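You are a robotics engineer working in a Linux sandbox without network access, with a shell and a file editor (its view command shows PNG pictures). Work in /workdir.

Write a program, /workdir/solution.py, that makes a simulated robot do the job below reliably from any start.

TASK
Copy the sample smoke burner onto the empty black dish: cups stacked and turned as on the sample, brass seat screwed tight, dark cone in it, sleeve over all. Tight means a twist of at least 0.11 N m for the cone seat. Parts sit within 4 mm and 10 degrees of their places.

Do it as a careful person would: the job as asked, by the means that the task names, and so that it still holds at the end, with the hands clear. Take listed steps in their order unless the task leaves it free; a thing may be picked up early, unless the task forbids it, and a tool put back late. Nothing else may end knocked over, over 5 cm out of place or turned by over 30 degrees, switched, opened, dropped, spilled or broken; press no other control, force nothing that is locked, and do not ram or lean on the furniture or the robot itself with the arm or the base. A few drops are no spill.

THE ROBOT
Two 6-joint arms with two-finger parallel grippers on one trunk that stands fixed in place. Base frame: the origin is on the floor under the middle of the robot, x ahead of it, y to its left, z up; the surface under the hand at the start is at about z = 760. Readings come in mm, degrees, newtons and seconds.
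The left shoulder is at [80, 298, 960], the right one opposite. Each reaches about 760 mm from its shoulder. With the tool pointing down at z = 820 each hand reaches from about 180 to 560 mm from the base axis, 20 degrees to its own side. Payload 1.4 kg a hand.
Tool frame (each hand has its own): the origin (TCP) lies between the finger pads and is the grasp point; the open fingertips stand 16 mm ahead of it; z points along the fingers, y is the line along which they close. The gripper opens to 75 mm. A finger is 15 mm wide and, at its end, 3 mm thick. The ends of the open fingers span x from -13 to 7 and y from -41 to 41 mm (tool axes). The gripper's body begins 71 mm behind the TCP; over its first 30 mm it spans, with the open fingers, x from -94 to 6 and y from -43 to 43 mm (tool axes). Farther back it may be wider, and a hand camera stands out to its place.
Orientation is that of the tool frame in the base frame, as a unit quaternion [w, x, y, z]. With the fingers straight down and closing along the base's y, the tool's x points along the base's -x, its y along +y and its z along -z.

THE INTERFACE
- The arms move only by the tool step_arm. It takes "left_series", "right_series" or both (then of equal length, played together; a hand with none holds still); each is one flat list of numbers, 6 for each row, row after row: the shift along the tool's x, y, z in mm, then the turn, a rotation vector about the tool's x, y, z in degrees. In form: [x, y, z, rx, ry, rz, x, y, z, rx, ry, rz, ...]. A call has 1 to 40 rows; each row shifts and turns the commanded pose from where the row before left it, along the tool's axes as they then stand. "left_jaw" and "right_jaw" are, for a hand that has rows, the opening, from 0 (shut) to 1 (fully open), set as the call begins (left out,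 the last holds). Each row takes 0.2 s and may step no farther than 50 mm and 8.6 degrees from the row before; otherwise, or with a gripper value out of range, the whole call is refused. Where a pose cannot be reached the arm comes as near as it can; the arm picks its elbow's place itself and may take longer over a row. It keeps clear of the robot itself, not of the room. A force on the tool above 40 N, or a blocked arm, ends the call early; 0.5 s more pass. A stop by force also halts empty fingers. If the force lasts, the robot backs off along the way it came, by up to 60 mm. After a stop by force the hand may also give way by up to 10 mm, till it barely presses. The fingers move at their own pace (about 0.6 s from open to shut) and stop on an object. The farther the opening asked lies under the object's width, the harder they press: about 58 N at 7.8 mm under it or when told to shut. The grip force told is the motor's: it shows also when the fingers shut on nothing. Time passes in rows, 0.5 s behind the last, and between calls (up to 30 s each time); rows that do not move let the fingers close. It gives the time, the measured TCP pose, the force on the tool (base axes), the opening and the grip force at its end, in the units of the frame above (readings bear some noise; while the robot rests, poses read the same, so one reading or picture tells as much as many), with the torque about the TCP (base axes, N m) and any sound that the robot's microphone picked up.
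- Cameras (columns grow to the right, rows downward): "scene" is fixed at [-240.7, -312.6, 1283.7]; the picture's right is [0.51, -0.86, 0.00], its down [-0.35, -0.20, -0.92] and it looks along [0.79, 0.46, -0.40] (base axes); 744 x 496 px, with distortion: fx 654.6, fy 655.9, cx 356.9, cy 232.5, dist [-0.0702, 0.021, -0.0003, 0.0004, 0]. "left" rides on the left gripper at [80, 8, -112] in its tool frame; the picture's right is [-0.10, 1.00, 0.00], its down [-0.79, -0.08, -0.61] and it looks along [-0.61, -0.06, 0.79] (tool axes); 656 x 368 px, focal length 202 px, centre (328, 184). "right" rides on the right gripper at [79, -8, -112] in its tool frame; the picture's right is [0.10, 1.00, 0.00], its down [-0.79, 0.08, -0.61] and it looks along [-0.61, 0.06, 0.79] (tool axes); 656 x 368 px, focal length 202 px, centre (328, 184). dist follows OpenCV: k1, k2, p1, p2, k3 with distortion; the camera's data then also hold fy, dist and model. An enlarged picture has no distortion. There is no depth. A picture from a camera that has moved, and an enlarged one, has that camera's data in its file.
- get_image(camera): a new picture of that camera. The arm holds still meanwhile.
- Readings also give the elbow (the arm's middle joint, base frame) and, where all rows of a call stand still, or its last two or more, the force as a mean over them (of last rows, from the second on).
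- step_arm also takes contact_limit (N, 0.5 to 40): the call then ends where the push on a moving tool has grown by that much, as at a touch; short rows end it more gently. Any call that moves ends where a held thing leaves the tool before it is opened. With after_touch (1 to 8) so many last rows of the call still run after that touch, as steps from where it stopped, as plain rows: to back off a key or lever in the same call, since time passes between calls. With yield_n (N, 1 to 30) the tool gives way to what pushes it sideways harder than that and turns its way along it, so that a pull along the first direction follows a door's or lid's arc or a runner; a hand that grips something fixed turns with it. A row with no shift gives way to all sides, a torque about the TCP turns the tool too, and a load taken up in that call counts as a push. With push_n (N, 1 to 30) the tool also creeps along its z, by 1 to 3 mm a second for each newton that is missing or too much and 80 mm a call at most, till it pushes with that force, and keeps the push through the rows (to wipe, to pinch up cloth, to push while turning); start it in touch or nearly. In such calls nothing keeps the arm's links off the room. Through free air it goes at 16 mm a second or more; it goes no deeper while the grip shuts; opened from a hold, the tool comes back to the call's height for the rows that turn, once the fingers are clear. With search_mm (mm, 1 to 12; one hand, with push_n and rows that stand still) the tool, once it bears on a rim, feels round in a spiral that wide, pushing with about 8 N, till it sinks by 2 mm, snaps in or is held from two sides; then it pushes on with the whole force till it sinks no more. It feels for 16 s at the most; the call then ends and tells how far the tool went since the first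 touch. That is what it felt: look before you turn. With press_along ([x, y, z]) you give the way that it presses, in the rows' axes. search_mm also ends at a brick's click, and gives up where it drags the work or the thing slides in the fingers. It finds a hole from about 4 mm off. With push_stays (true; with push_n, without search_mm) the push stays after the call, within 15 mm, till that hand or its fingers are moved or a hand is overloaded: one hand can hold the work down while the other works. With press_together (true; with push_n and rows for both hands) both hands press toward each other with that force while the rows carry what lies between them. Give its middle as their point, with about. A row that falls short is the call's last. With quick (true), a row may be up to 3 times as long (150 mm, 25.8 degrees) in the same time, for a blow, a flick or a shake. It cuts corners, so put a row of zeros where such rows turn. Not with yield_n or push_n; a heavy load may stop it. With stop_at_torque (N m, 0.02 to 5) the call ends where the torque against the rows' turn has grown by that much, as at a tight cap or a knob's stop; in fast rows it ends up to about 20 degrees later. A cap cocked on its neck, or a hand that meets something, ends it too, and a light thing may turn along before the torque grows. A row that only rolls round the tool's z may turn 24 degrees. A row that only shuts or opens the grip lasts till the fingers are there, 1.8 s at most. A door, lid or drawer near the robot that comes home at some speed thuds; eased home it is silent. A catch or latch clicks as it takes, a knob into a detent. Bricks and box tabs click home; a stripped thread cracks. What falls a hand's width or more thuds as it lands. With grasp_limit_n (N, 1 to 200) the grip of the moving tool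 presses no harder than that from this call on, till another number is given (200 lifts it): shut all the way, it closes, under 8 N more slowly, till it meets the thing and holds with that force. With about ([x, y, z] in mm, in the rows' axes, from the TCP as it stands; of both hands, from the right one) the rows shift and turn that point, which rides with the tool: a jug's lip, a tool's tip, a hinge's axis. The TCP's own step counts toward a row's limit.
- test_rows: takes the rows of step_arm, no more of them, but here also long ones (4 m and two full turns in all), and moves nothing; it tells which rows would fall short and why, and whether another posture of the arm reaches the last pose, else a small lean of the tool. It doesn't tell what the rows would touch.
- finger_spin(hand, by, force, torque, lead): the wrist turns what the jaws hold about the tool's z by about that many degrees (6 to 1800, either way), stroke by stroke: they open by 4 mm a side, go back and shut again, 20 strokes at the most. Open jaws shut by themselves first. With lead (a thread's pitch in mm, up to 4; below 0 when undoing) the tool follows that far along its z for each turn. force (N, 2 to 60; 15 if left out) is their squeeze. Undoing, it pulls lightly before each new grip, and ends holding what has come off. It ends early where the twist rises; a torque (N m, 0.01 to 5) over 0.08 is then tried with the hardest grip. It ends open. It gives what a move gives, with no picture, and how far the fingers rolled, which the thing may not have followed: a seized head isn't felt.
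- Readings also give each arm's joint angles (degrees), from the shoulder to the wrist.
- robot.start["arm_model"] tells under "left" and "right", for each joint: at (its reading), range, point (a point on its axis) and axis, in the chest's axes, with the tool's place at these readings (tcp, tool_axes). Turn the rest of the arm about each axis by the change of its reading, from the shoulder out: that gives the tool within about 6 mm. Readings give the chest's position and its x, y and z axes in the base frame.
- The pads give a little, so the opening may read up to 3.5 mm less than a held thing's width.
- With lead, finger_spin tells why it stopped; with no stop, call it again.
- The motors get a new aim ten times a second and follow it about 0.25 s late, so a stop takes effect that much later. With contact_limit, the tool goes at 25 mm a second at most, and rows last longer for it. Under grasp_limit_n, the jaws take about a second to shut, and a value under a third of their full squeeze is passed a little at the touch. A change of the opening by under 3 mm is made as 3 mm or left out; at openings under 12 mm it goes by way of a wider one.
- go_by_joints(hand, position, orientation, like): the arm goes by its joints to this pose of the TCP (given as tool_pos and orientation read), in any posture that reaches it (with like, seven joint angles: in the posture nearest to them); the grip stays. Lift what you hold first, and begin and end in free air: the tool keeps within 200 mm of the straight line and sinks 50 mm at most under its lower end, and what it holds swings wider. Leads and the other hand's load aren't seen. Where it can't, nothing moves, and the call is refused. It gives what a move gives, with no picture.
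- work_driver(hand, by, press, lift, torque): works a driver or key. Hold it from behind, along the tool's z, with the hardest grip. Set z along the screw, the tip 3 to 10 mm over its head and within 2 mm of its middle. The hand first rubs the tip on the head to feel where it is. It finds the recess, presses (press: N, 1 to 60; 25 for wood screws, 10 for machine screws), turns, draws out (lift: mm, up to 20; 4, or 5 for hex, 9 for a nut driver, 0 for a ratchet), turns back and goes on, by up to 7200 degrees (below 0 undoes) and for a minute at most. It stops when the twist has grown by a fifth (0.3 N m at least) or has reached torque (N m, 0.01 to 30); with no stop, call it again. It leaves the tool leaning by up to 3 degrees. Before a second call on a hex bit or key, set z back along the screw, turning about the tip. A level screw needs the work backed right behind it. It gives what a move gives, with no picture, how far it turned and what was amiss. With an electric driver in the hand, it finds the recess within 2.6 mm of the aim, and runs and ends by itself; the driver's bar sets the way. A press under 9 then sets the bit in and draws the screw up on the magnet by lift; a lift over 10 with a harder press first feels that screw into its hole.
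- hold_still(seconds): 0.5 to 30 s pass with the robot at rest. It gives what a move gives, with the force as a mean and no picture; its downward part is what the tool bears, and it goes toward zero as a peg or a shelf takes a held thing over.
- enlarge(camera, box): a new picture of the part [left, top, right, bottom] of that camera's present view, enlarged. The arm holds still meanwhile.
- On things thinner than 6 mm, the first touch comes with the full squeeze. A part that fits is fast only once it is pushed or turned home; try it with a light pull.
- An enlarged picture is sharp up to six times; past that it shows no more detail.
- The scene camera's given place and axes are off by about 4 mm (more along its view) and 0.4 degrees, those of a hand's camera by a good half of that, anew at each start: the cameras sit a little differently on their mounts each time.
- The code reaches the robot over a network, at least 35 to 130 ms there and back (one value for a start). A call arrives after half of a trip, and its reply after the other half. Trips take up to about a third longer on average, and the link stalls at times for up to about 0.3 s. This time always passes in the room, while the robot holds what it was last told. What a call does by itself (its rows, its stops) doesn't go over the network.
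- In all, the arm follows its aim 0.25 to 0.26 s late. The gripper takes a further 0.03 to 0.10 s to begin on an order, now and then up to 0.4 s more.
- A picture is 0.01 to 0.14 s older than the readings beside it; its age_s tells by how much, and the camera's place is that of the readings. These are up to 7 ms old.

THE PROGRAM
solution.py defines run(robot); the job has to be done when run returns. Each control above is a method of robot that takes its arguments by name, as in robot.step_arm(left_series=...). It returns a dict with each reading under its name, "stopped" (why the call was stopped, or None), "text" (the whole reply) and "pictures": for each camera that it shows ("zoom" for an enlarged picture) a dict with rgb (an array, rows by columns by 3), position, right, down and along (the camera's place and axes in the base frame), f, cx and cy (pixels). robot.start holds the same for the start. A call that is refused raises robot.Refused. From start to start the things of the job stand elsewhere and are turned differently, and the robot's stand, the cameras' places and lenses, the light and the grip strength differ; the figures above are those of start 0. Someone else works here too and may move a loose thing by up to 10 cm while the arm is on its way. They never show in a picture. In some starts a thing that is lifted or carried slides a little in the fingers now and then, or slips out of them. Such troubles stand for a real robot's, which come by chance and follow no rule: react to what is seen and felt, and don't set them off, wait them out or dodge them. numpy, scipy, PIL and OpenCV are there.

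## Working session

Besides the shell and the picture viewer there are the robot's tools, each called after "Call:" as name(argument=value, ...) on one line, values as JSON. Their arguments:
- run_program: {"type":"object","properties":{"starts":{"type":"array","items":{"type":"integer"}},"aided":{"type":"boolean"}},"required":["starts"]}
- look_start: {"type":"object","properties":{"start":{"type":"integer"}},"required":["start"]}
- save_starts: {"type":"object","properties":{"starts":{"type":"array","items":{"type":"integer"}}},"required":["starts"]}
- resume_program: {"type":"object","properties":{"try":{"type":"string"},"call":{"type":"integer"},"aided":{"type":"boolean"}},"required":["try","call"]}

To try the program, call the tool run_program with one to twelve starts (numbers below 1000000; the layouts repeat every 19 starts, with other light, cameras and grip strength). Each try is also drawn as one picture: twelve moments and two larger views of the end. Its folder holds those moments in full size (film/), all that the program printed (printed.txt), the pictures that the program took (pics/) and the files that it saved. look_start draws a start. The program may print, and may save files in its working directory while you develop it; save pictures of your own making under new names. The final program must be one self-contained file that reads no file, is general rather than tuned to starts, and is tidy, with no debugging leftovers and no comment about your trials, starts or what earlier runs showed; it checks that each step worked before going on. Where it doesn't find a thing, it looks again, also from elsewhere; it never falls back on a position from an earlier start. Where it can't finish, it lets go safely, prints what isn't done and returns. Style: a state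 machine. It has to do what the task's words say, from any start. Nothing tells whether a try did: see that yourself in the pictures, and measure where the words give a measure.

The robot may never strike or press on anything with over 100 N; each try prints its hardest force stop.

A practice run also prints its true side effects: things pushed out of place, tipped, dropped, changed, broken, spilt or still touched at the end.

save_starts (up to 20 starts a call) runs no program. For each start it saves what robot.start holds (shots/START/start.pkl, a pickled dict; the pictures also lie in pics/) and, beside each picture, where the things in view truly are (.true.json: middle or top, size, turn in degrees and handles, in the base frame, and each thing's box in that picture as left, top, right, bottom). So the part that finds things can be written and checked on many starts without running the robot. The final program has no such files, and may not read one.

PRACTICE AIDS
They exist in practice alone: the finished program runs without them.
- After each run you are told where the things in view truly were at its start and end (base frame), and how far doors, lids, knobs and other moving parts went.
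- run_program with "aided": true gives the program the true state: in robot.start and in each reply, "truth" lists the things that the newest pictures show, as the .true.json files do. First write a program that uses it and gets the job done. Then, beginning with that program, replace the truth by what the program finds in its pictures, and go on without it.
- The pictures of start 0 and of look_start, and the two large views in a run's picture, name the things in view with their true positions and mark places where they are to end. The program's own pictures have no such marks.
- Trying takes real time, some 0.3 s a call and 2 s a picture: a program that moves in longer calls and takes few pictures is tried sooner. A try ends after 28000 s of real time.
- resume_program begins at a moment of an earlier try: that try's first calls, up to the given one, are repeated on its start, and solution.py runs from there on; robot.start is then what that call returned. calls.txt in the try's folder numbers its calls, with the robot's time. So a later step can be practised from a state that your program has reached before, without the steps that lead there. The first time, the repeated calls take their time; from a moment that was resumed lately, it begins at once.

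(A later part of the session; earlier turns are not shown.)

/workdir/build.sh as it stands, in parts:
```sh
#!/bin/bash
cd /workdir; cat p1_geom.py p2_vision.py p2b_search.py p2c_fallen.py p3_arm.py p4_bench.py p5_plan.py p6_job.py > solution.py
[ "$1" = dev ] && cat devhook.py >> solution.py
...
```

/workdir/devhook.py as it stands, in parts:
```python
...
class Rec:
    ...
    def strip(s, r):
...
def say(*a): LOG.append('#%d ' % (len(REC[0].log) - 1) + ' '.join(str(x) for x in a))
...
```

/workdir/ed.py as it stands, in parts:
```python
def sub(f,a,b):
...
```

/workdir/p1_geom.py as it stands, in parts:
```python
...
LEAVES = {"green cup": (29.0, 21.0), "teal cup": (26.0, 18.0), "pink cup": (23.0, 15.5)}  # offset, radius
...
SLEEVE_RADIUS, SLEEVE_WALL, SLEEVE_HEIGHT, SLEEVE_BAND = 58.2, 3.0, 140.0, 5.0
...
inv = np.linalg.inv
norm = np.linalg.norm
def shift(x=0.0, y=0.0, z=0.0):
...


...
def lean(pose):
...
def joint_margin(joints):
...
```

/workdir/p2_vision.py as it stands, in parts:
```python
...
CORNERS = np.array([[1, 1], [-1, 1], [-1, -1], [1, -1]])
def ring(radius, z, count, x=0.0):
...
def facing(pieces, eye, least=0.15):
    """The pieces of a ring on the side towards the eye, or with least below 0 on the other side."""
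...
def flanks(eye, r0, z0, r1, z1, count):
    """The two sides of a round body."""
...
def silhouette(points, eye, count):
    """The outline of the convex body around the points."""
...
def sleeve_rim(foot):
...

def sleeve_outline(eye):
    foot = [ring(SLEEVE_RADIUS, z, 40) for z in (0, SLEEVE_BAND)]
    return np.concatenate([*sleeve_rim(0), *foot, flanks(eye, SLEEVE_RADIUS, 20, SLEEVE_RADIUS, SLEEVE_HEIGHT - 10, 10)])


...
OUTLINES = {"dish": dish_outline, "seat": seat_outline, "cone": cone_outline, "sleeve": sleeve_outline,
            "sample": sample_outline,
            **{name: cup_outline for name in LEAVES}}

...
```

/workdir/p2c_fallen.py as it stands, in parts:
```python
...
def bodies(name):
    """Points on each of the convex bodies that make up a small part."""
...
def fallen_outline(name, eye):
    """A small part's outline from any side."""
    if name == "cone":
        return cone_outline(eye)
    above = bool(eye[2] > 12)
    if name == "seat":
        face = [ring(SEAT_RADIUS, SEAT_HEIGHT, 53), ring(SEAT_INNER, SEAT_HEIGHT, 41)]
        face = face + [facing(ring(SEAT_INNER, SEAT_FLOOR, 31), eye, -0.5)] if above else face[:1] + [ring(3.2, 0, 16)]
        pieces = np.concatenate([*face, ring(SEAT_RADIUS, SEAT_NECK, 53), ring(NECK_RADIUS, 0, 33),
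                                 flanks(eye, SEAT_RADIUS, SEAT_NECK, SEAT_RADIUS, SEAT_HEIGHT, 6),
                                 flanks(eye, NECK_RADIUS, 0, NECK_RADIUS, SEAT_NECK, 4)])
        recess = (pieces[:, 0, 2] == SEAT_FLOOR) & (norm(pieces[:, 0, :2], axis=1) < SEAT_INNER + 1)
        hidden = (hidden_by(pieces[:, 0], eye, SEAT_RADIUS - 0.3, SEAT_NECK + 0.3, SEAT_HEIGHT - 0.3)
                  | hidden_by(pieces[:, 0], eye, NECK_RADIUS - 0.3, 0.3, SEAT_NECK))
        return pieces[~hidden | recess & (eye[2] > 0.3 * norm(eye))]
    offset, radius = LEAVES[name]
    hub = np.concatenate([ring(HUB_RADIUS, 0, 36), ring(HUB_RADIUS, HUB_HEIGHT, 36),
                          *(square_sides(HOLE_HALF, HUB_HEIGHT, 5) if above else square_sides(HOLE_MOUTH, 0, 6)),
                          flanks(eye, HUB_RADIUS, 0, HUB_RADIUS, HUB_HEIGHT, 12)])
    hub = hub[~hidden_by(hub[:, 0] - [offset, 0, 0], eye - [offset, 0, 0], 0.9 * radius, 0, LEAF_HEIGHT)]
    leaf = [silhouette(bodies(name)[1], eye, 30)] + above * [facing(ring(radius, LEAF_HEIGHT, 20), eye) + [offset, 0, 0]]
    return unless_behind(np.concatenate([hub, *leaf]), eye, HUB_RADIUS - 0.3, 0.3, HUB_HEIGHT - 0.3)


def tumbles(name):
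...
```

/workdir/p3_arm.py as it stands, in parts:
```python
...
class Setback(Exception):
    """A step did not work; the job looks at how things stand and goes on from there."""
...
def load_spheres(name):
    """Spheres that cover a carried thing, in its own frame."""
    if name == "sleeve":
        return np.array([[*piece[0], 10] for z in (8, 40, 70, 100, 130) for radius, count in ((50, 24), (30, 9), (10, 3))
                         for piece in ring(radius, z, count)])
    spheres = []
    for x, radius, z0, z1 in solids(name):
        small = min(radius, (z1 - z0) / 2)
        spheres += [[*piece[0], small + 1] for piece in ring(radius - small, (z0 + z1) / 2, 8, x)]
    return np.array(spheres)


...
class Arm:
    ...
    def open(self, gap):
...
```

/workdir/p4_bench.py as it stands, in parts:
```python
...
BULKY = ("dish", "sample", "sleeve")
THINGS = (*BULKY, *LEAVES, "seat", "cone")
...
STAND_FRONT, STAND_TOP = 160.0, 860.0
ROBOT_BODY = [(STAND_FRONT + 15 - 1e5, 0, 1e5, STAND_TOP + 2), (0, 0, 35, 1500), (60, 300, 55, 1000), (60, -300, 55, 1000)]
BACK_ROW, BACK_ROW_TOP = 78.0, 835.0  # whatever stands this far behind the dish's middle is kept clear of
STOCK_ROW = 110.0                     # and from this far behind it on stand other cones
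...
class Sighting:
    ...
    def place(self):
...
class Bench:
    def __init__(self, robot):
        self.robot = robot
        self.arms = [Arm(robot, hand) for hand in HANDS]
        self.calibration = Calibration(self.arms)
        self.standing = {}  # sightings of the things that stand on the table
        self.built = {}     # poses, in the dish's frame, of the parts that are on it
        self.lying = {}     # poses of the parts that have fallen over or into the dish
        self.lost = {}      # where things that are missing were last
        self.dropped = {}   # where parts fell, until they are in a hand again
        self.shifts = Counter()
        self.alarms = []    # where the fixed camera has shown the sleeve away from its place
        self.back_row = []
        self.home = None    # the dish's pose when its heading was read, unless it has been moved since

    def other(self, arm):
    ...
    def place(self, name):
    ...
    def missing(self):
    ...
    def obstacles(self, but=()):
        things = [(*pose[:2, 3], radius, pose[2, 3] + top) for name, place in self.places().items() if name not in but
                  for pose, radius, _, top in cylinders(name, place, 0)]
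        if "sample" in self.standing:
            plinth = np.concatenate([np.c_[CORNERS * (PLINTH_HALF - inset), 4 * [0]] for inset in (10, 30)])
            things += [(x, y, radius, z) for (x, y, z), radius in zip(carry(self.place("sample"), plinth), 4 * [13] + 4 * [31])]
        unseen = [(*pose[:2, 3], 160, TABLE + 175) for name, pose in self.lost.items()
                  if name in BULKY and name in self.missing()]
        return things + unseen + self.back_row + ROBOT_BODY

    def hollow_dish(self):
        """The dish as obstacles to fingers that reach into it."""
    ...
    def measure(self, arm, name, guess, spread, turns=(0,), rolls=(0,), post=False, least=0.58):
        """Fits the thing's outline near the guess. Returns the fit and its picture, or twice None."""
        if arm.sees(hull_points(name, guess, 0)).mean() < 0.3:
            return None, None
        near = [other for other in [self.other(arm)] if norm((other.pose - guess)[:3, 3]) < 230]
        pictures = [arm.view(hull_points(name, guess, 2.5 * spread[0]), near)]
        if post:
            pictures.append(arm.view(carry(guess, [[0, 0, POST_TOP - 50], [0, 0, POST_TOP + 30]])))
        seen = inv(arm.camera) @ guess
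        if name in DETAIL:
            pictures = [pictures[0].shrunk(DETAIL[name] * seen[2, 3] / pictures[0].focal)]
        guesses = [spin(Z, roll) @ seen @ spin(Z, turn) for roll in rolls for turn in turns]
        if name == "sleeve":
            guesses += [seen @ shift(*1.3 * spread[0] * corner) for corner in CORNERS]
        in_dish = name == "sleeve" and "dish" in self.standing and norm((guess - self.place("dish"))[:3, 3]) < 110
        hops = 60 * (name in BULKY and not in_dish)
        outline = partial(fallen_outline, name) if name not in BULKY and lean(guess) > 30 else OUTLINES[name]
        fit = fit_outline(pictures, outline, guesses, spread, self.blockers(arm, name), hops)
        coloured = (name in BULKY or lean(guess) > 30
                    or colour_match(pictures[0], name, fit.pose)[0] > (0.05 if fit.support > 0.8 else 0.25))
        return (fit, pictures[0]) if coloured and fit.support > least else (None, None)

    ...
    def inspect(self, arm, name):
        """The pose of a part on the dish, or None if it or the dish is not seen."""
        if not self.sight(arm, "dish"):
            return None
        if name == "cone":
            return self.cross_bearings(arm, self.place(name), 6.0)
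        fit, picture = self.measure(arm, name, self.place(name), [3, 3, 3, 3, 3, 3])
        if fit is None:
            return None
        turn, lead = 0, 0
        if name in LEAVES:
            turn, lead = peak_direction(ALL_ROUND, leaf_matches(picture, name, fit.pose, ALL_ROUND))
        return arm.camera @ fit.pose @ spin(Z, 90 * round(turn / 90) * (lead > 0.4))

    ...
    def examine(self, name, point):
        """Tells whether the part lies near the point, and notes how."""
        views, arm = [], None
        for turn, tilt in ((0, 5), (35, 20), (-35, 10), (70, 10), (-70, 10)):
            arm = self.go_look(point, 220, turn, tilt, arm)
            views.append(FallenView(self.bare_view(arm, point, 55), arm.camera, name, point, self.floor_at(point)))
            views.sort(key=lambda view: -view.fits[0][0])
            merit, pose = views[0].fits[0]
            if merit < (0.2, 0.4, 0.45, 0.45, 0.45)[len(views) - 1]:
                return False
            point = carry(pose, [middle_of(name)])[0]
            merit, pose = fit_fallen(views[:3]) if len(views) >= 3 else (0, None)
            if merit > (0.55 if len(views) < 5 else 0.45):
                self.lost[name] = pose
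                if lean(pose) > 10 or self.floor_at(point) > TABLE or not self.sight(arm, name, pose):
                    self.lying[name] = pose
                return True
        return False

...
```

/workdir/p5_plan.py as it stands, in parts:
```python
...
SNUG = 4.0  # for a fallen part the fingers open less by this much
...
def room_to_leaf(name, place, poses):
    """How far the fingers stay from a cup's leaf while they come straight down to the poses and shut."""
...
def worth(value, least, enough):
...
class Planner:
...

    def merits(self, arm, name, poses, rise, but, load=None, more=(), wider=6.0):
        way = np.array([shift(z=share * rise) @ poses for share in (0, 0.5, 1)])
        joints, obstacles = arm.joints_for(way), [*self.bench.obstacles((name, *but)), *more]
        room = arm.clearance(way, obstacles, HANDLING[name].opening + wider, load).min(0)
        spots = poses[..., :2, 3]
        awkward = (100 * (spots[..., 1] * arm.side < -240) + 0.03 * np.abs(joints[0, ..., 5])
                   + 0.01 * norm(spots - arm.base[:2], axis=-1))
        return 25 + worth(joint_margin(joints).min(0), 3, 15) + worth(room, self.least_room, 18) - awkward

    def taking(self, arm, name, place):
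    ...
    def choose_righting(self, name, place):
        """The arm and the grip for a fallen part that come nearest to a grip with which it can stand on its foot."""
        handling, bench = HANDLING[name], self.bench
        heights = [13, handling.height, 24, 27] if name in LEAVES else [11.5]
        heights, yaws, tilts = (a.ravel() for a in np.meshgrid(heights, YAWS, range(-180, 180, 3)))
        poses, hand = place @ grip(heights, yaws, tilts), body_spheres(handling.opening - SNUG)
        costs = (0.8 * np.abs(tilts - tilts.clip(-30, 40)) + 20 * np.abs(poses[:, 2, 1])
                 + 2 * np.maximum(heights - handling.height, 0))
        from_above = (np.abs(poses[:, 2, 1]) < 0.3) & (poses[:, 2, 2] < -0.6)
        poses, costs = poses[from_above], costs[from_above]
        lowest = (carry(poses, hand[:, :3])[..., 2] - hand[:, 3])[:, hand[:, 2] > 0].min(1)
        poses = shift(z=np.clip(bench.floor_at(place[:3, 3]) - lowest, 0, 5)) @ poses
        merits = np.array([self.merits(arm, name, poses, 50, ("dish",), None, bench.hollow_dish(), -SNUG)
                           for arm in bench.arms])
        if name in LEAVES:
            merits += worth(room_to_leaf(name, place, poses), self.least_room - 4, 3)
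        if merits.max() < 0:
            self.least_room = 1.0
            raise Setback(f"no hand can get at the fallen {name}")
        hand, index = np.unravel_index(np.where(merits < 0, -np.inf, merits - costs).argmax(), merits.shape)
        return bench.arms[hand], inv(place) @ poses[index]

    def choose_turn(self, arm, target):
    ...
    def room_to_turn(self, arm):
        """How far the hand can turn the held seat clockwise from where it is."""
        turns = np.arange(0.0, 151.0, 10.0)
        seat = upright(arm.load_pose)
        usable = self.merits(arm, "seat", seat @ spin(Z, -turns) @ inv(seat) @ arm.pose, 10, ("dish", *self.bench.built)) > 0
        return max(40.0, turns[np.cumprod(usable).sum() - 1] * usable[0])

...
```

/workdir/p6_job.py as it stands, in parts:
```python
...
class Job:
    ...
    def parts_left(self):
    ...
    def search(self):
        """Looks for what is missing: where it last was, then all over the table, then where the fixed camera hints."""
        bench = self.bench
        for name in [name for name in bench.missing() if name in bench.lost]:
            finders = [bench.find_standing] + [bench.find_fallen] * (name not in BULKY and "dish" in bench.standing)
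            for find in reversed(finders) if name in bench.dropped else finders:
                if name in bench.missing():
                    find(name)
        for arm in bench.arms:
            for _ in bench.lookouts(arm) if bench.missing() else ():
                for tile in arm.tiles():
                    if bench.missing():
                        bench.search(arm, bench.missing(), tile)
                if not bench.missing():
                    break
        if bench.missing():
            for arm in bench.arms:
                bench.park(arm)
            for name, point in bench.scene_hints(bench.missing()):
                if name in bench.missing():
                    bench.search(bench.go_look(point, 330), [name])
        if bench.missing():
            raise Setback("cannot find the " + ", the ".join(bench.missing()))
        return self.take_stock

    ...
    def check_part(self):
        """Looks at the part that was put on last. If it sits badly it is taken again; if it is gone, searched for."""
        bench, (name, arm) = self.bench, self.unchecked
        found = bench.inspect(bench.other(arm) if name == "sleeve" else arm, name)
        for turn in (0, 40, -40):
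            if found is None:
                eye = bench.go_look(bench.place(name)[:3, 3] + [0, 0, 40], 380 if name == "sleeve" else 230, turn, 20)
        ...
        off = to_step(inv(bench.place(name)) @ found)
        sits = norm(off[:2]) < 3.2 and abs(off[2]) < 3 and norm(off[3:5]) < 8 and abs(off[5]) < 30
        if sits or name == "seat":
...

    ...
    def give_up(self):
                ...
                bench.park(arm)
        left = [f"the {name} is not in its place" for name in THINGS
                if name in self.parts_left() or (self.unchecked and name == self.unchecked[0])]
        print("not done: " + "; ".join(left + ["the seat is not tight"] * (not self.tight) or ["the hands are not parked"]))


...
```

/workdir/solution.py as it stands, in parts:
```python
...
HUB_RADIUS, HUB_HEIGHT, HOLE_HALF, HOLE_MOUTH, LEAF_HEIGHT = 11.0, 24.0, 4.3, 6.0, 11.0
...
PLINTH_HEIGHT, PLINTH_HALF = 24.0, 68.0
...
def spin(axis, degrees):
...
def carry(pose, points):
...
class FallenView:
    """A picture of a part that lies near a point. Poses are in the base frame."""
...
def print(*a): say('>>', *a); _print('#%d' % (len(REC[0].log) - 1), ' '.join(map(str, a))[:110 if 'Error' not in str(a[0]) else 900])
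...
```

```bash
cd /workdir && cat > /tmp/e.py <<'E'
from ed import *
# the sleeve in the dish
sub('p2_vision.py','''def sleeve_outline(eye):
    foot = [ring(SLEEVE_RADIUS, z, 40) for z in (0, SLEEVE_BAND)]
    return np.concatenate([*sleeve_rim(0), *foot, flanks(eye, SLEEVE_RADIUS, 20, SLEEVE_RADIUS, SLEEVE_HEIGHT - 10, 10)])
''','''def sleeve_outline(eye, foot_hidden=False):
    foot = [] if foot_hidden else [ring(SLEEVE_RADIUS, z, 40) for z in (0, SLEEVE_BAND)]
    sides = flanks(eye, SLEEVE_RADIUS, 20, SLEEVE_RADIUS, SLEEVE_HEIGHT - 10, 16 if foot_hidden else 10)
    return np.concatenate([*sleeve_rim(0), *foot, sides])
''')
sub('p4_bench.py','''        if name == "sleeve":
            guesses += [seen @ shift(*1.3 * spread[0] * corner) for corner in CORNERS]
        in_dish = name == "sleeve" and "dish" in self.standing and norm((guess - self.place("dish"))[:3, 3]) < 110
        hops = 60 * (name in BULKY and not in_dish)
        outline = partial(fallen_outline, name) if name not in BULKY and lean(guess) > 30 else OUTLINES[name]
''','''        outline, hops = OUTLINES[name], 60 * (name in BULKY)
        if name == "sleeve":
            guesses += [seen @ shift(*1.3 * spread[0] * corner) for corner in CORNERS]
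            outline = partial(outline, foot_hidden=name in self.built)
            if "dish" in self.standing and norm((guess - self.place("dish"))[:3, 3]) < 110:
                hops = 0  # they would catch on the dish's rim
        elif name not in BULKY and lean(guess) > 30:
            outline = partial(fallen_outline, name)
''')
sub('p4_bench.py','''        fit, picture = self.measure(arm, name, self.place(name), [3, 3, 3, 3, 3, 3])
        if fit is None:
            return None
''','''        fit, picture = self.measure(arm, name, self.place(name), 3 * [3] + 3 * [1 if name == "sleeve" else 3])
        if fit is None and name == "sleeve":
            fit, picture = self.measure(arm, name, self.place(name), [8, 8, 6, 4, 4, 1])
        if fit is None:
            return None
''')
sub('p6_job.py','''abs(off[2]) < 3 and norm(off[3:5])''','''-5 < off[2] < 3 and norm(off[3:5])''')
# fallen parts
sub('p4_bench.py','''            if merit < (0.2, 0.4, 0.45, 0.45, 0.45)[len(views) - 1]:''','''            if merit < (0.2, 0.32, 0.4, 0.45, 0.45)[len(views) - 1] * self.strictness:''')
sub('p4_bench.py','''            if merit > (0.55 if len(views) < 5 else 0.45):''','''            if merit > (0.55 if len(views) < 5 else 0.45) * self.strictness:''')
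sub('p4_bench.py','''        self.back_row = []
''','''        self.back_row = []
        self.strictness = 1.0  # with the looks of a fallen part
''')
sub('p6_job.py','''        if bench.missing():
            raise Setback("cannot find the "''','''        if bench.missing():
            bench.strictness = max(0.85 * bench.strictness, 0.6)
            raise Setback("cannot find the "''')
sub('p5_plan.py','''    def merits(self, arm, name, poses, rise, but, load=None, more=(), wider=6.0):
''','''    def merits(self, arm, name, poses, rise, but, load=None, more=(), wider=6.0, least_room=None):
''')
sub('p5_plan.py','''        return 25 + worth(joint_margin(joints).min(0), 3, 15) + worth(room, self.least_room, 18) - awkward
''','''        least_room = self.least_room if least_room is None else least_room
        return 25 + worth(joint_margin(joints).min(0), 3, 15) + worth(room, least_room, 18) - awkward
''')
sub('p5_plan.py','''        merits = np.array([self.merits(arm, name, poses, 50, ("dish",), None, bench.hollow_dish(), -SNUG)
                           for arm in bench.arms])
        if name in LEAVES:
            merits += worth(room_to_leaf(name, place, poses), self.least_room - 4, 3)
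        if merits.max() < 0:
            self.least_room = 1.0
            raise Setback(f"no hand can get at the fallen {name}")
        hand, index = np.unravel_index(np.where(merits < 0, -np.inf, merits - costs).argmax(), merits.shape)
        return bench.arms[hand], inv(place) @ poses[index]
''','''        for room, leaf_room in (4, 0), (1, -3), (-1.5, -3):
            merits = np.array([self.merits(arm, name, poses, 50, ("dish",), None, bench.hollow_dish(), -SNUG, room)
                               for arm in bench.arms])
            if name in LEAVES:
                merits += worth(room_to_leaf(name, place, poses), leaf_room, 3)
            if merits.max() > 0:
                hand, index = np.unravel_index(np.where(merits < 0, -np.inf, merits - costs).argmax(), merits.shape)
                return bench.arms[hand], inv(place) @ poses[index]
        raise Setback(f"no hand can get at the fallen {name}")
''')
E
python3 /tmp/e.py && ./build.sh && awk 'length>120{print FILENAME": "FNR": "length}' p[1-6]*.py; sed -n 80,149p p1_geom.py; cat p2b_search.py
```

```text
2364 solution.py
p2c_fallen.py: 49: 121
p3_arm.py: 44: 121
p4_bench.py: 9: 123
p4_bench.py: 98: 128
p5_plan.py: 176: 125
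p6_job.py: 617: 124


def bearing(vector):
    return np.degrees(np.arctan2(vector[..., 1], vector[..., 0]))


def heading(pose):
    return bearing(pose[..., :3, 0])


def lean(pose):
    return np.degrees(np.arccos(np.clip(pose[..., 2, 2], -1, 1)))


def upright(pose):
    return shift(*pose[:3, 3]) @ spin(Z, heading(pose))


def between(a, b, shares):
    """Poses along the straight way from a to b."""
    turn = to_step(inv(a) @ b)[3:]
    return np.array([shift(*(s * (b - a)[:3, 3])) @ a @ from_step(np.r_[0, 0, 0, s * turn]) for s in shares])


FINGERS_DOWN = spin(Y, 180)
JOINT_RANGE = np.array([[-148, 148], [-88, 118], [38, 175], [-88, 88], [-88, 88], [-118, 118]])
SHOULDER_OUT, UPPER_ARM, FOREARM, WRIST_LINK, CRANK, HAND = 20.0, 264.0, (245.0, 60.0), 74.0, 44.0, 166.3


def tool_pose(point, yaw, tilt):
    """Fingers down with the camera behind them, seen along yaw; tilt leans the fingertips forward."""
    return shift(*np.moveaxis(np.asarray(point, float), -1, 0)) @ spin(Z, yaw) @ spin(Y, -tilt) @ FINGERS_DOWN


def links(base, joints):
    """The poses of the elbow, the wrist and the tool."""
    q = np.moveaxis(np.asarray(joints, float), -1, 0)
    elbow = shift(*base) @ spin(Z, q[0]) @ shift(SHOULDER_OUT) @ spin(Y, q[1]) @ shift(z=UPPER_ARM)
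    wrist = elbow @ spin(Y, q[2] - 90) @ shift(FOREARM[0], 0, FOREARM[1]) @ spin(Y, q[3] - 90)
    hand = wrist @ shift(z=-WRIST_LINK) @ spin(X, q[4]) @ spin(Z, q[5])
    return elbow, wrist, hand @ shift(-CRANK, 0, -HAND) @ FINGERS_DOWN


def forward(base, joints):
    return links(base, joints)[-1]


def inverse(base, tool, least_elbow=0.0):
    """The joint angles of a tool pose; out of reach, the elbow comes out straight, beyond its range."""
    hand = tool @ FINGERS_DOWN @ shift(CRANK, 0, HAND)
    arm = hand[..., :3, 3] - base
    swing = bearing(arm)
    m = spin(Z, -swing) @ hand
    pitch = np.arctan2(m[..., 0, 2], m[..., 2, 2])
    out = norm(arm[..., :2], axis=-1) - SHOULDER_OUT + WRIST_LINK * np.sin(pitch)
    up = arm[..., 2] + WRIST_LINK * np.cos(pitch)
    fore, kink = np.hypot(*FOREARM), np.arctan2(FOREARM[1], FOREARM[0])
    bend = np.arccos(np.clip((out ** 2 + up ** 2 - UPPER_ARM ** 2 - fore ** 2) / (2 * UPPER_ARM * fore), -1, 1))
    bend = np.maximum(bend, np.radians(least_elbow) - kink)
    shoulder = np.arctan2(out, up) - np.arctan2(fore * np.sin(bend), UPPER_ARM + fore * np.cos(bend))
    elbow = bend + kink
    rest = [shoulder, elbow, pitch + np.pi - shoulder - elbow, -np.arcsin(np.clip(m[..., 1, 2], -1, 1)),
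            np.arctan2(m[..., 1, 0], m[..., 1, 1])]
    return np.stack([swing, *np.degrees(rest)], -1)


def joint_margin(joints):
    return np.minimum(joints - JOINT_RANGE[:, 0], JOINT_RANGE[:, 1] - joints).min(-1)



# ---------------------------------------------------------------------------------------------------
# Searching the table by edges and colours
# ---------------------------------------------------------------------------------------------------

# Hue, how far it may be off, and the ranges of saturation and of brightness.
COLOURS = {"green cup": (108, 25, (0.25, 1.0), (0.15, 1.0)), "teal cup": (178, 16, (0.28, 1.0), (0.25, 1.0)),
           "pink cup": (337, 16, (0.12, 0.52), (0.35, 1.0)), "gold": (43, 13, (0.33, 0.95), (0.22, 1.0)),
           "brass": (39, 21, (0.28, 1.0), (0.25, 1.0)), "brown": (18, 13, (0.3, 0.75), (0.1, 0.55)),
           "lit brown": (19, 8, (0.35, 0.8), (0.1, 0.75)), "black": (0, 180, (0.0, 0.3), (0.0, 0.35))}


def likeness(rgb, colour):
    """From 0 to 1: how well each of the RGB values fits a colour."""
    hue, saturation, value = cv2.cvtColor(rgb.reshape(-1, 1, 3).astype(np.float32) / 255, cv2.COLOR_RGB2HSV)[:, 0].T
    middle, width, saturations, values = COLOURS[colour]
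    off = [np.maximum(np.abs(wrap(hue - middle)) - width, 0) / 7,
           (saturation - saturation.clip(*saturations)) / 0.07, (value - value.clip(*values)) / 0.07]
    return np.exp(-np.square(off).sum(0)).reshape(rgb.shape[:-1])


def patches(name, eye):
    """Points on a thing that the eye sees, in groups of one colour."""
    def near_side(radius, *heights):
        return np.concatenate([facing(ring(radius, z, 14), eye * [9, 9, 1], 0.2)[:, 0] for z in heights])

    if name in LEAVES:
        return [(name, np.concatenate([near_side(HUB_RADIUS, 15, 20), ring(8, HUB_HEIGHT, 5)[:, 0]]))]
    if name == "seat":
        return [("brass", np.concatenate([near_side(SEAT_RADIUS, 10, 16), ring(9, SEAT_HEIGHT, 6)[:, 0]]))]
    if name == "cone":
        return [("brown", np.concatenate([ring(4, 5, 5), ring(3, 13, 4), ring(1.5, 22, 3)])[:, 0])]
    if name == "dish":
        return [("gold", line([0, 0, 40], [0, 0, 95], 10)[:, 0]), ("black", ring(45, DISH_FLOOR, 14)[:, 0])]
    rim = ring(SLEEVE_RADIUS - 1, SLEEVE_HEIGHT - SLEEVE_BAND / 2, 36)[:, 0]
    if name == "sleeve":
        return [("gold", rim), ("gold", near_side(SLEEVE_RADIUS, SLEEVE_BAND / 2))]
    return [("gold", rim + [0, 0, DISH_FLOOR]), ("black", near_side(DISH_RADIUS, 6, 11))]


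def colour_match(picture, name, pose, moves=np.zeros((1, 3))):
    """How well a thing's colours fit, at its pose in the camera's frame shifted by each of the moves."""
    shares = []
    for colour, points in patches(name, inv(pose)[:3, 3]):
        pixels = picture.project(carry(pose, points)[:, None] + moves)
        shown = picture.shows(pixels)
        shares.append((likeness(picture.sample(picture.rgb, pixels), colour) * shown).sum(0)
                      / np.maximum(shown.sum(0), 0.6 * len(points) + 1e-3))
    return shares[0] * (0.5 + 0.5 * shares[-1])


def foot_height(name):
    return TABLE + PLINTH_HEIGHT * (name == "sample")


def scan(picture, camera, name, area):
    """The spots (score, x, y) in the area (two corners) at which the picture seems to show the thing."""
    step, side = 2.0, 30
    xs, ys = (np.arange(low, high, step * side) for low, high in zip(*area))
    offsets = np.stack(np.meshgrid(*2 * [np.arange(side) * step], indexing="ij"), -1).reshape(-1, 2)
    back, middle = inv(camera), offsets.mean(0)
    moves = (offsets - middle) @ back[:3, :2].T
    scores, smaller = np.zeros((len(xs), side, len(ys), side), np.float32), {}
    for (i, x), (j, y) in itertools.product(enumerate(xs), enumerate(ys)):
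        pose = back @ shift(x + middle[0], y + middle[1], foot_height(name))
        if pose[2, 3] < 80:
            continue
        level = max(0, round(2 * np.log2(picture.focal / pose[2, 3] * step / 1.6)))
        if level not in smaller:
            smaller[level] = picture.shrunk(0.5 ** (level / 2))
        small = smaller[level]
        colours = colour_match(small, name, pose, moves)
        likely = colours > 0.25
        if likely.any():
            pieces = visible_pieces(OUTLINES[name], pose, [])
            pieces = pieces[::max(1, len(pieces) // 45)]
            strength = small.contrast(small.project(pieces[:, :1] + moves[likely]), small.trace(pieces)[1])
            colours[likely] *= (strength / (strength + 6)).mean(0)
            scores[i, :, j] = (colours * likely).reshape(side, side)
    scores = scores.reshape(len(xs) * side, -1)
    peaks = np.argwhere((scores >= cv2.dilate(scores, np.ones((15, 15)))) & (scores > 0.05))
    return sorted(((scores[i, j], xs[0] + i * step, ys[0] + j * step) for i, j in peaks), reverse=True)


def leaf_matches(picture, name, pose, turns, blockers=()):
    """How well colours and edges fit a cup's leaf, with the cup at its pose turned by each of the turns."""
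    offset, radius = LEAVES[name]
    picture = picture.shrunk(pose[2, 3] / picture.focal)
    rim = carry(pose @ spin(Z, turns), ring(radius - 0.7, LEAF_HEIGHT, 30, offset).reshape(-1, 3)).reshape(-1, 2, 3)
    pixels, normals = picture.trace(rim)
    shown = picture.shows(pixels) & ~concealed(rim[:, 0], [(pose, HUB_RADIUS + 1, 0, HUB_HEIGHT), *blockers])
    shown = shown.reshape(len(turns), -1)
    inward = pixels.reshape(*shown.shape, 2)
    inward = 0.88 * inward + 0.12 * inward.mean(1, keepdims=True)
    strength = picture.contrast(pixels[:, None], normals).reshape(shown.shape)
    colours, edges = ((fits * shown).sum(1) / np.maximum(shown.sum(1), 15)
                      for fits in (likeness(picture.sample(picture.rgb, inward), name), strength / (strength + 6)))
    return 4 * colours * edges ** 2


def peak_direction(turns, matches):
    """The middle of the highest peak of matches around the circle, and how far it stands above the rest."""
    apart = np.abs(wrap(turns - turns[matches.argmax()]))
    weights = np.maximum(matches - matches.max() / 2, 0) * (apart < 70)
    middle = np.degrees(np.angle((weights * np.exp(1j * np.radians(turns))).sum()))
    return middle, matches.max() - matches[apart >= 70].max()
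```

```bash
cd /workdir && cat > /tmp/e.py <<'E'
from ed import *
sub('p2c_fallen.py','''    leaf = [silhouette(bodies(name)[1], eye, 30)] + above * [facing(ring(radius, LEAF_HEIGHT, 20), eye) + [offset, 0, 0]]
''','''    leaf = [silhouette(bodies(name)[1], eye, 30)]
    if above:
        leaf.append(facing(ring(radius, LEAF_HEIGHT, 20), eye) + [offset, 0, 0])
''')
sub('p3_arm.py','''        return np.array([[*piece[0], 10] for z in (8, 40, 70, 100, 130) for radius, count in ((50, 24), (30, 9), (10, 3))
                         for piece in ring(radius, z, count)])
''','''        return np.array([[*piece[0], 10] for z in (8, 40, 70, 100, 130)
                         for radius, count in ((50, 24), (30, 9), (10, 3)) for piece in ring(radius, z, count)])
''')
sub('p4_bench.py','''ROBOT_BODY = [(STAND_FRONT + 15 - 1e5, 0, 1e5, STAND_TOP + 2), (0, 0, 35, 1500), (60, 300, 55, 1000), (60, -300, 55, 1000)]
''','''ROBOT_BODY = [(STAND_FRONT + 15 - 1e5, 0, 1e5, STAND_TOP + 2),  # obstacles are upright cylinders: x, y, radius, top
              (0, 0, 35, 1500), (60, 300, 55, 1000), (60, -300, 55, 1000)]
''')
sub('p4_bench.py','''        if "sample" in self.standing:
            plinth = np.concatenate([np.c_[CORNERS * (PLINTH_HALF - inset), 4 * [0]] for inset in (10, 30)])
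            things += [(x, y, radius, z) for (x, y, z), radius in zip(carry(self.place("sample"), plinth), 4 * [13] + 4 * [31])]
''','''        for inset, radius in ((10, 13), (30, 31)) if "sample" in self.standing else ():
            plinth = carry(self.place("sample"), np.c_[CORNERS * (PLINTH_HALF - inset), np.zeros(4)])
            things += [(x, y, radius, z) for x, y, z in plinth]
''')
sub('p5_plan.py','''        usable = self.merits(arm, "seat", seat @ spin(Z, -turns) @ inv(seat) @ arm.pose, 10, ("dish", *self.bench.built)) > 0
''','''        poses = seat @ spin(Z, -turns) @ inv(seat) @ arm.pose
        usable = self.merits(arm, "seat", poses, 10, ("dish", *self.bench.built)) > 0
''')
sub('p6_job.py','''        left = [f"the {name} is not in its place" for name in THINGS
                if name in self.parts_left() or (self.unchecked and name == self.unchecked[0])]
        print("not done: " + "; ".join(left + ["the seat is not tight"] * (not self.tight) or ["the hands are not parked"]))
''','''        left = [f"the {name} is not in its place" for name in self.parts_left()]
        if self.unchecked:
            left.append(f"the {self.unchecked[0]} has not been seen to sit well")
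        if not self.tight:
            left.append("the seat is not tight")
        print("not done:", "; ".join(left) or "the hands may not be clear")
''')
sub('p2_vision.py','''            "sample": sample_outline,
            **{name''','''            "sample": sample_outline, **{name''')
E
python3 /tmp/e.py && ./build.sh && awk 'length>120{print FILENAME": "FNR": "length}' solution.py; cat > lint.py <<'E'
import ast,re,builtins
src=open('solution.py').read(); t=ast.parse(src)
defs=[]
for n in ast.walk(t):
    if isinstance(n,(ast.FunctionDef,ast.ClassDef)): defs.append(n.name)
for n in t.body:
    if isinstance(n,ast.Assign):
        for x in ast.walk(n.targets[0]):
            if isinstance(x,ast.Name): defs.append(x.id)
    if isinstance(n,(ast.Import,ast.ImportFrom)): defs+=[a.asname or a.name for a in n.names]
for n in ast.walk(t):
    if isinstance(n,ast.Attribute) and isinstance(n.ctx,ast.Store): defs.append(n.attr)
loads=[n.id for n in ast.walk(t) if isinstance(n,ast.Name) and isinstance(n.ctx,ast.Load)]+[n.attr for n in ast.walk(t) if isinstance(n,ast.Attribute) and isinstance(n.ctx,ast.Load)]
print('unused',sorted({d for d in defs if d not in loads}))
for f in ast.walk(t):
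    if isinstance(f,ast.FunctionDef):
        st={n.id for n in ast.walk(f) if isinstance(n,ast.Name) and isinstance(n.ctx,ast.Store)}|{a.arg for a in f.args.args}
        ld={n.id for n in ast.walk(f) if isinstance(n,ast.Name) and isinstance(n.ctx,ast.Load)}
        u=st-ld-{'_','self'}
        if u: print(f.name,'unused local',u)
allst={n.id for n in ast.walk(t) if isinstance(n,ast.Name) and isinstance(n.ctx,ast.Store)}|{a.arg for n in ast.walk(t) if isinstance(n,ast.arguments) for a in n.args+[x for x in (n.vararg,n.kwarg) if x]}|set(defs)|set(dir(builtins))|{n.name for n in ast.walk(t) if isinstance(n,ast.ExceptHandler)}
print('undefined',{n.id for n in ast.walk(t) if isinstance(n,ast.Name)}-allst)
print('blank3',[i for i,m in enumerate(re.finditer(r'\n\n\n\n',src))], [src[:m.start()].count('\n') for m in re.finditer(r'[^\n]\n\n?# -----.*\n# [A-Z]',src)])
E
python3 lint.py
```

```text
2370 solution.py
unused ['__init__']
undefined set()
blank3 [0, 1] [15, 707, 1550]
```

```bash
cd /workdir && cat > build.sh <<'E'
#!/bin/bash
cd /workdir
python3 - "$1" <<'P'
import sys,ast
parts='p1_geom p2_vision p2b_search p2c_fallen p3_arm p4_bench p5_plan p6_job'.split()
src='\n\n\n'.join(open(p+'.py').read().strip('\n') for p in parts)+'\n'
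if sys.argv[1]=='dev': src+=open('devhook.py').read()
ast.parse(src); open('solution.py','w').write(src); print(src.count('\n'),'lines')
P
E
./build.sh && python3 lint.py && cat >> devhook.py <<'E'
_fv = FallenView.__init__
def _fvi(self, *a):
    _fv(self, *a); say('   view %.2f' % self.fits[0][0])
FallenView.__init__ = _fvi
E
./build.sh dev && python3 t30.py 6 2>&1 | tail -8; mkdir -p bak2 && cp p[1-6]*.py bak2/
```

```text
2372 lines
unused ['__init__']
undefined set()
blank3 [] [15]
2463 lines
6 of 6 rounds Counter({1: 4, 2: 2})

0 green cup d34 x-34 90 >l0:0 | 1 teal cup d122 x-48 158 >l70:0 | 2 pink cup d100 x-36 155 >l55:0 | 3 seat d96 x-44 52 >l35:0 | 4 cone d193 x-135 101 >l65:101 >r20:0 | 5 green cup d135 x-120 180 >r120:90 >r0:0
```

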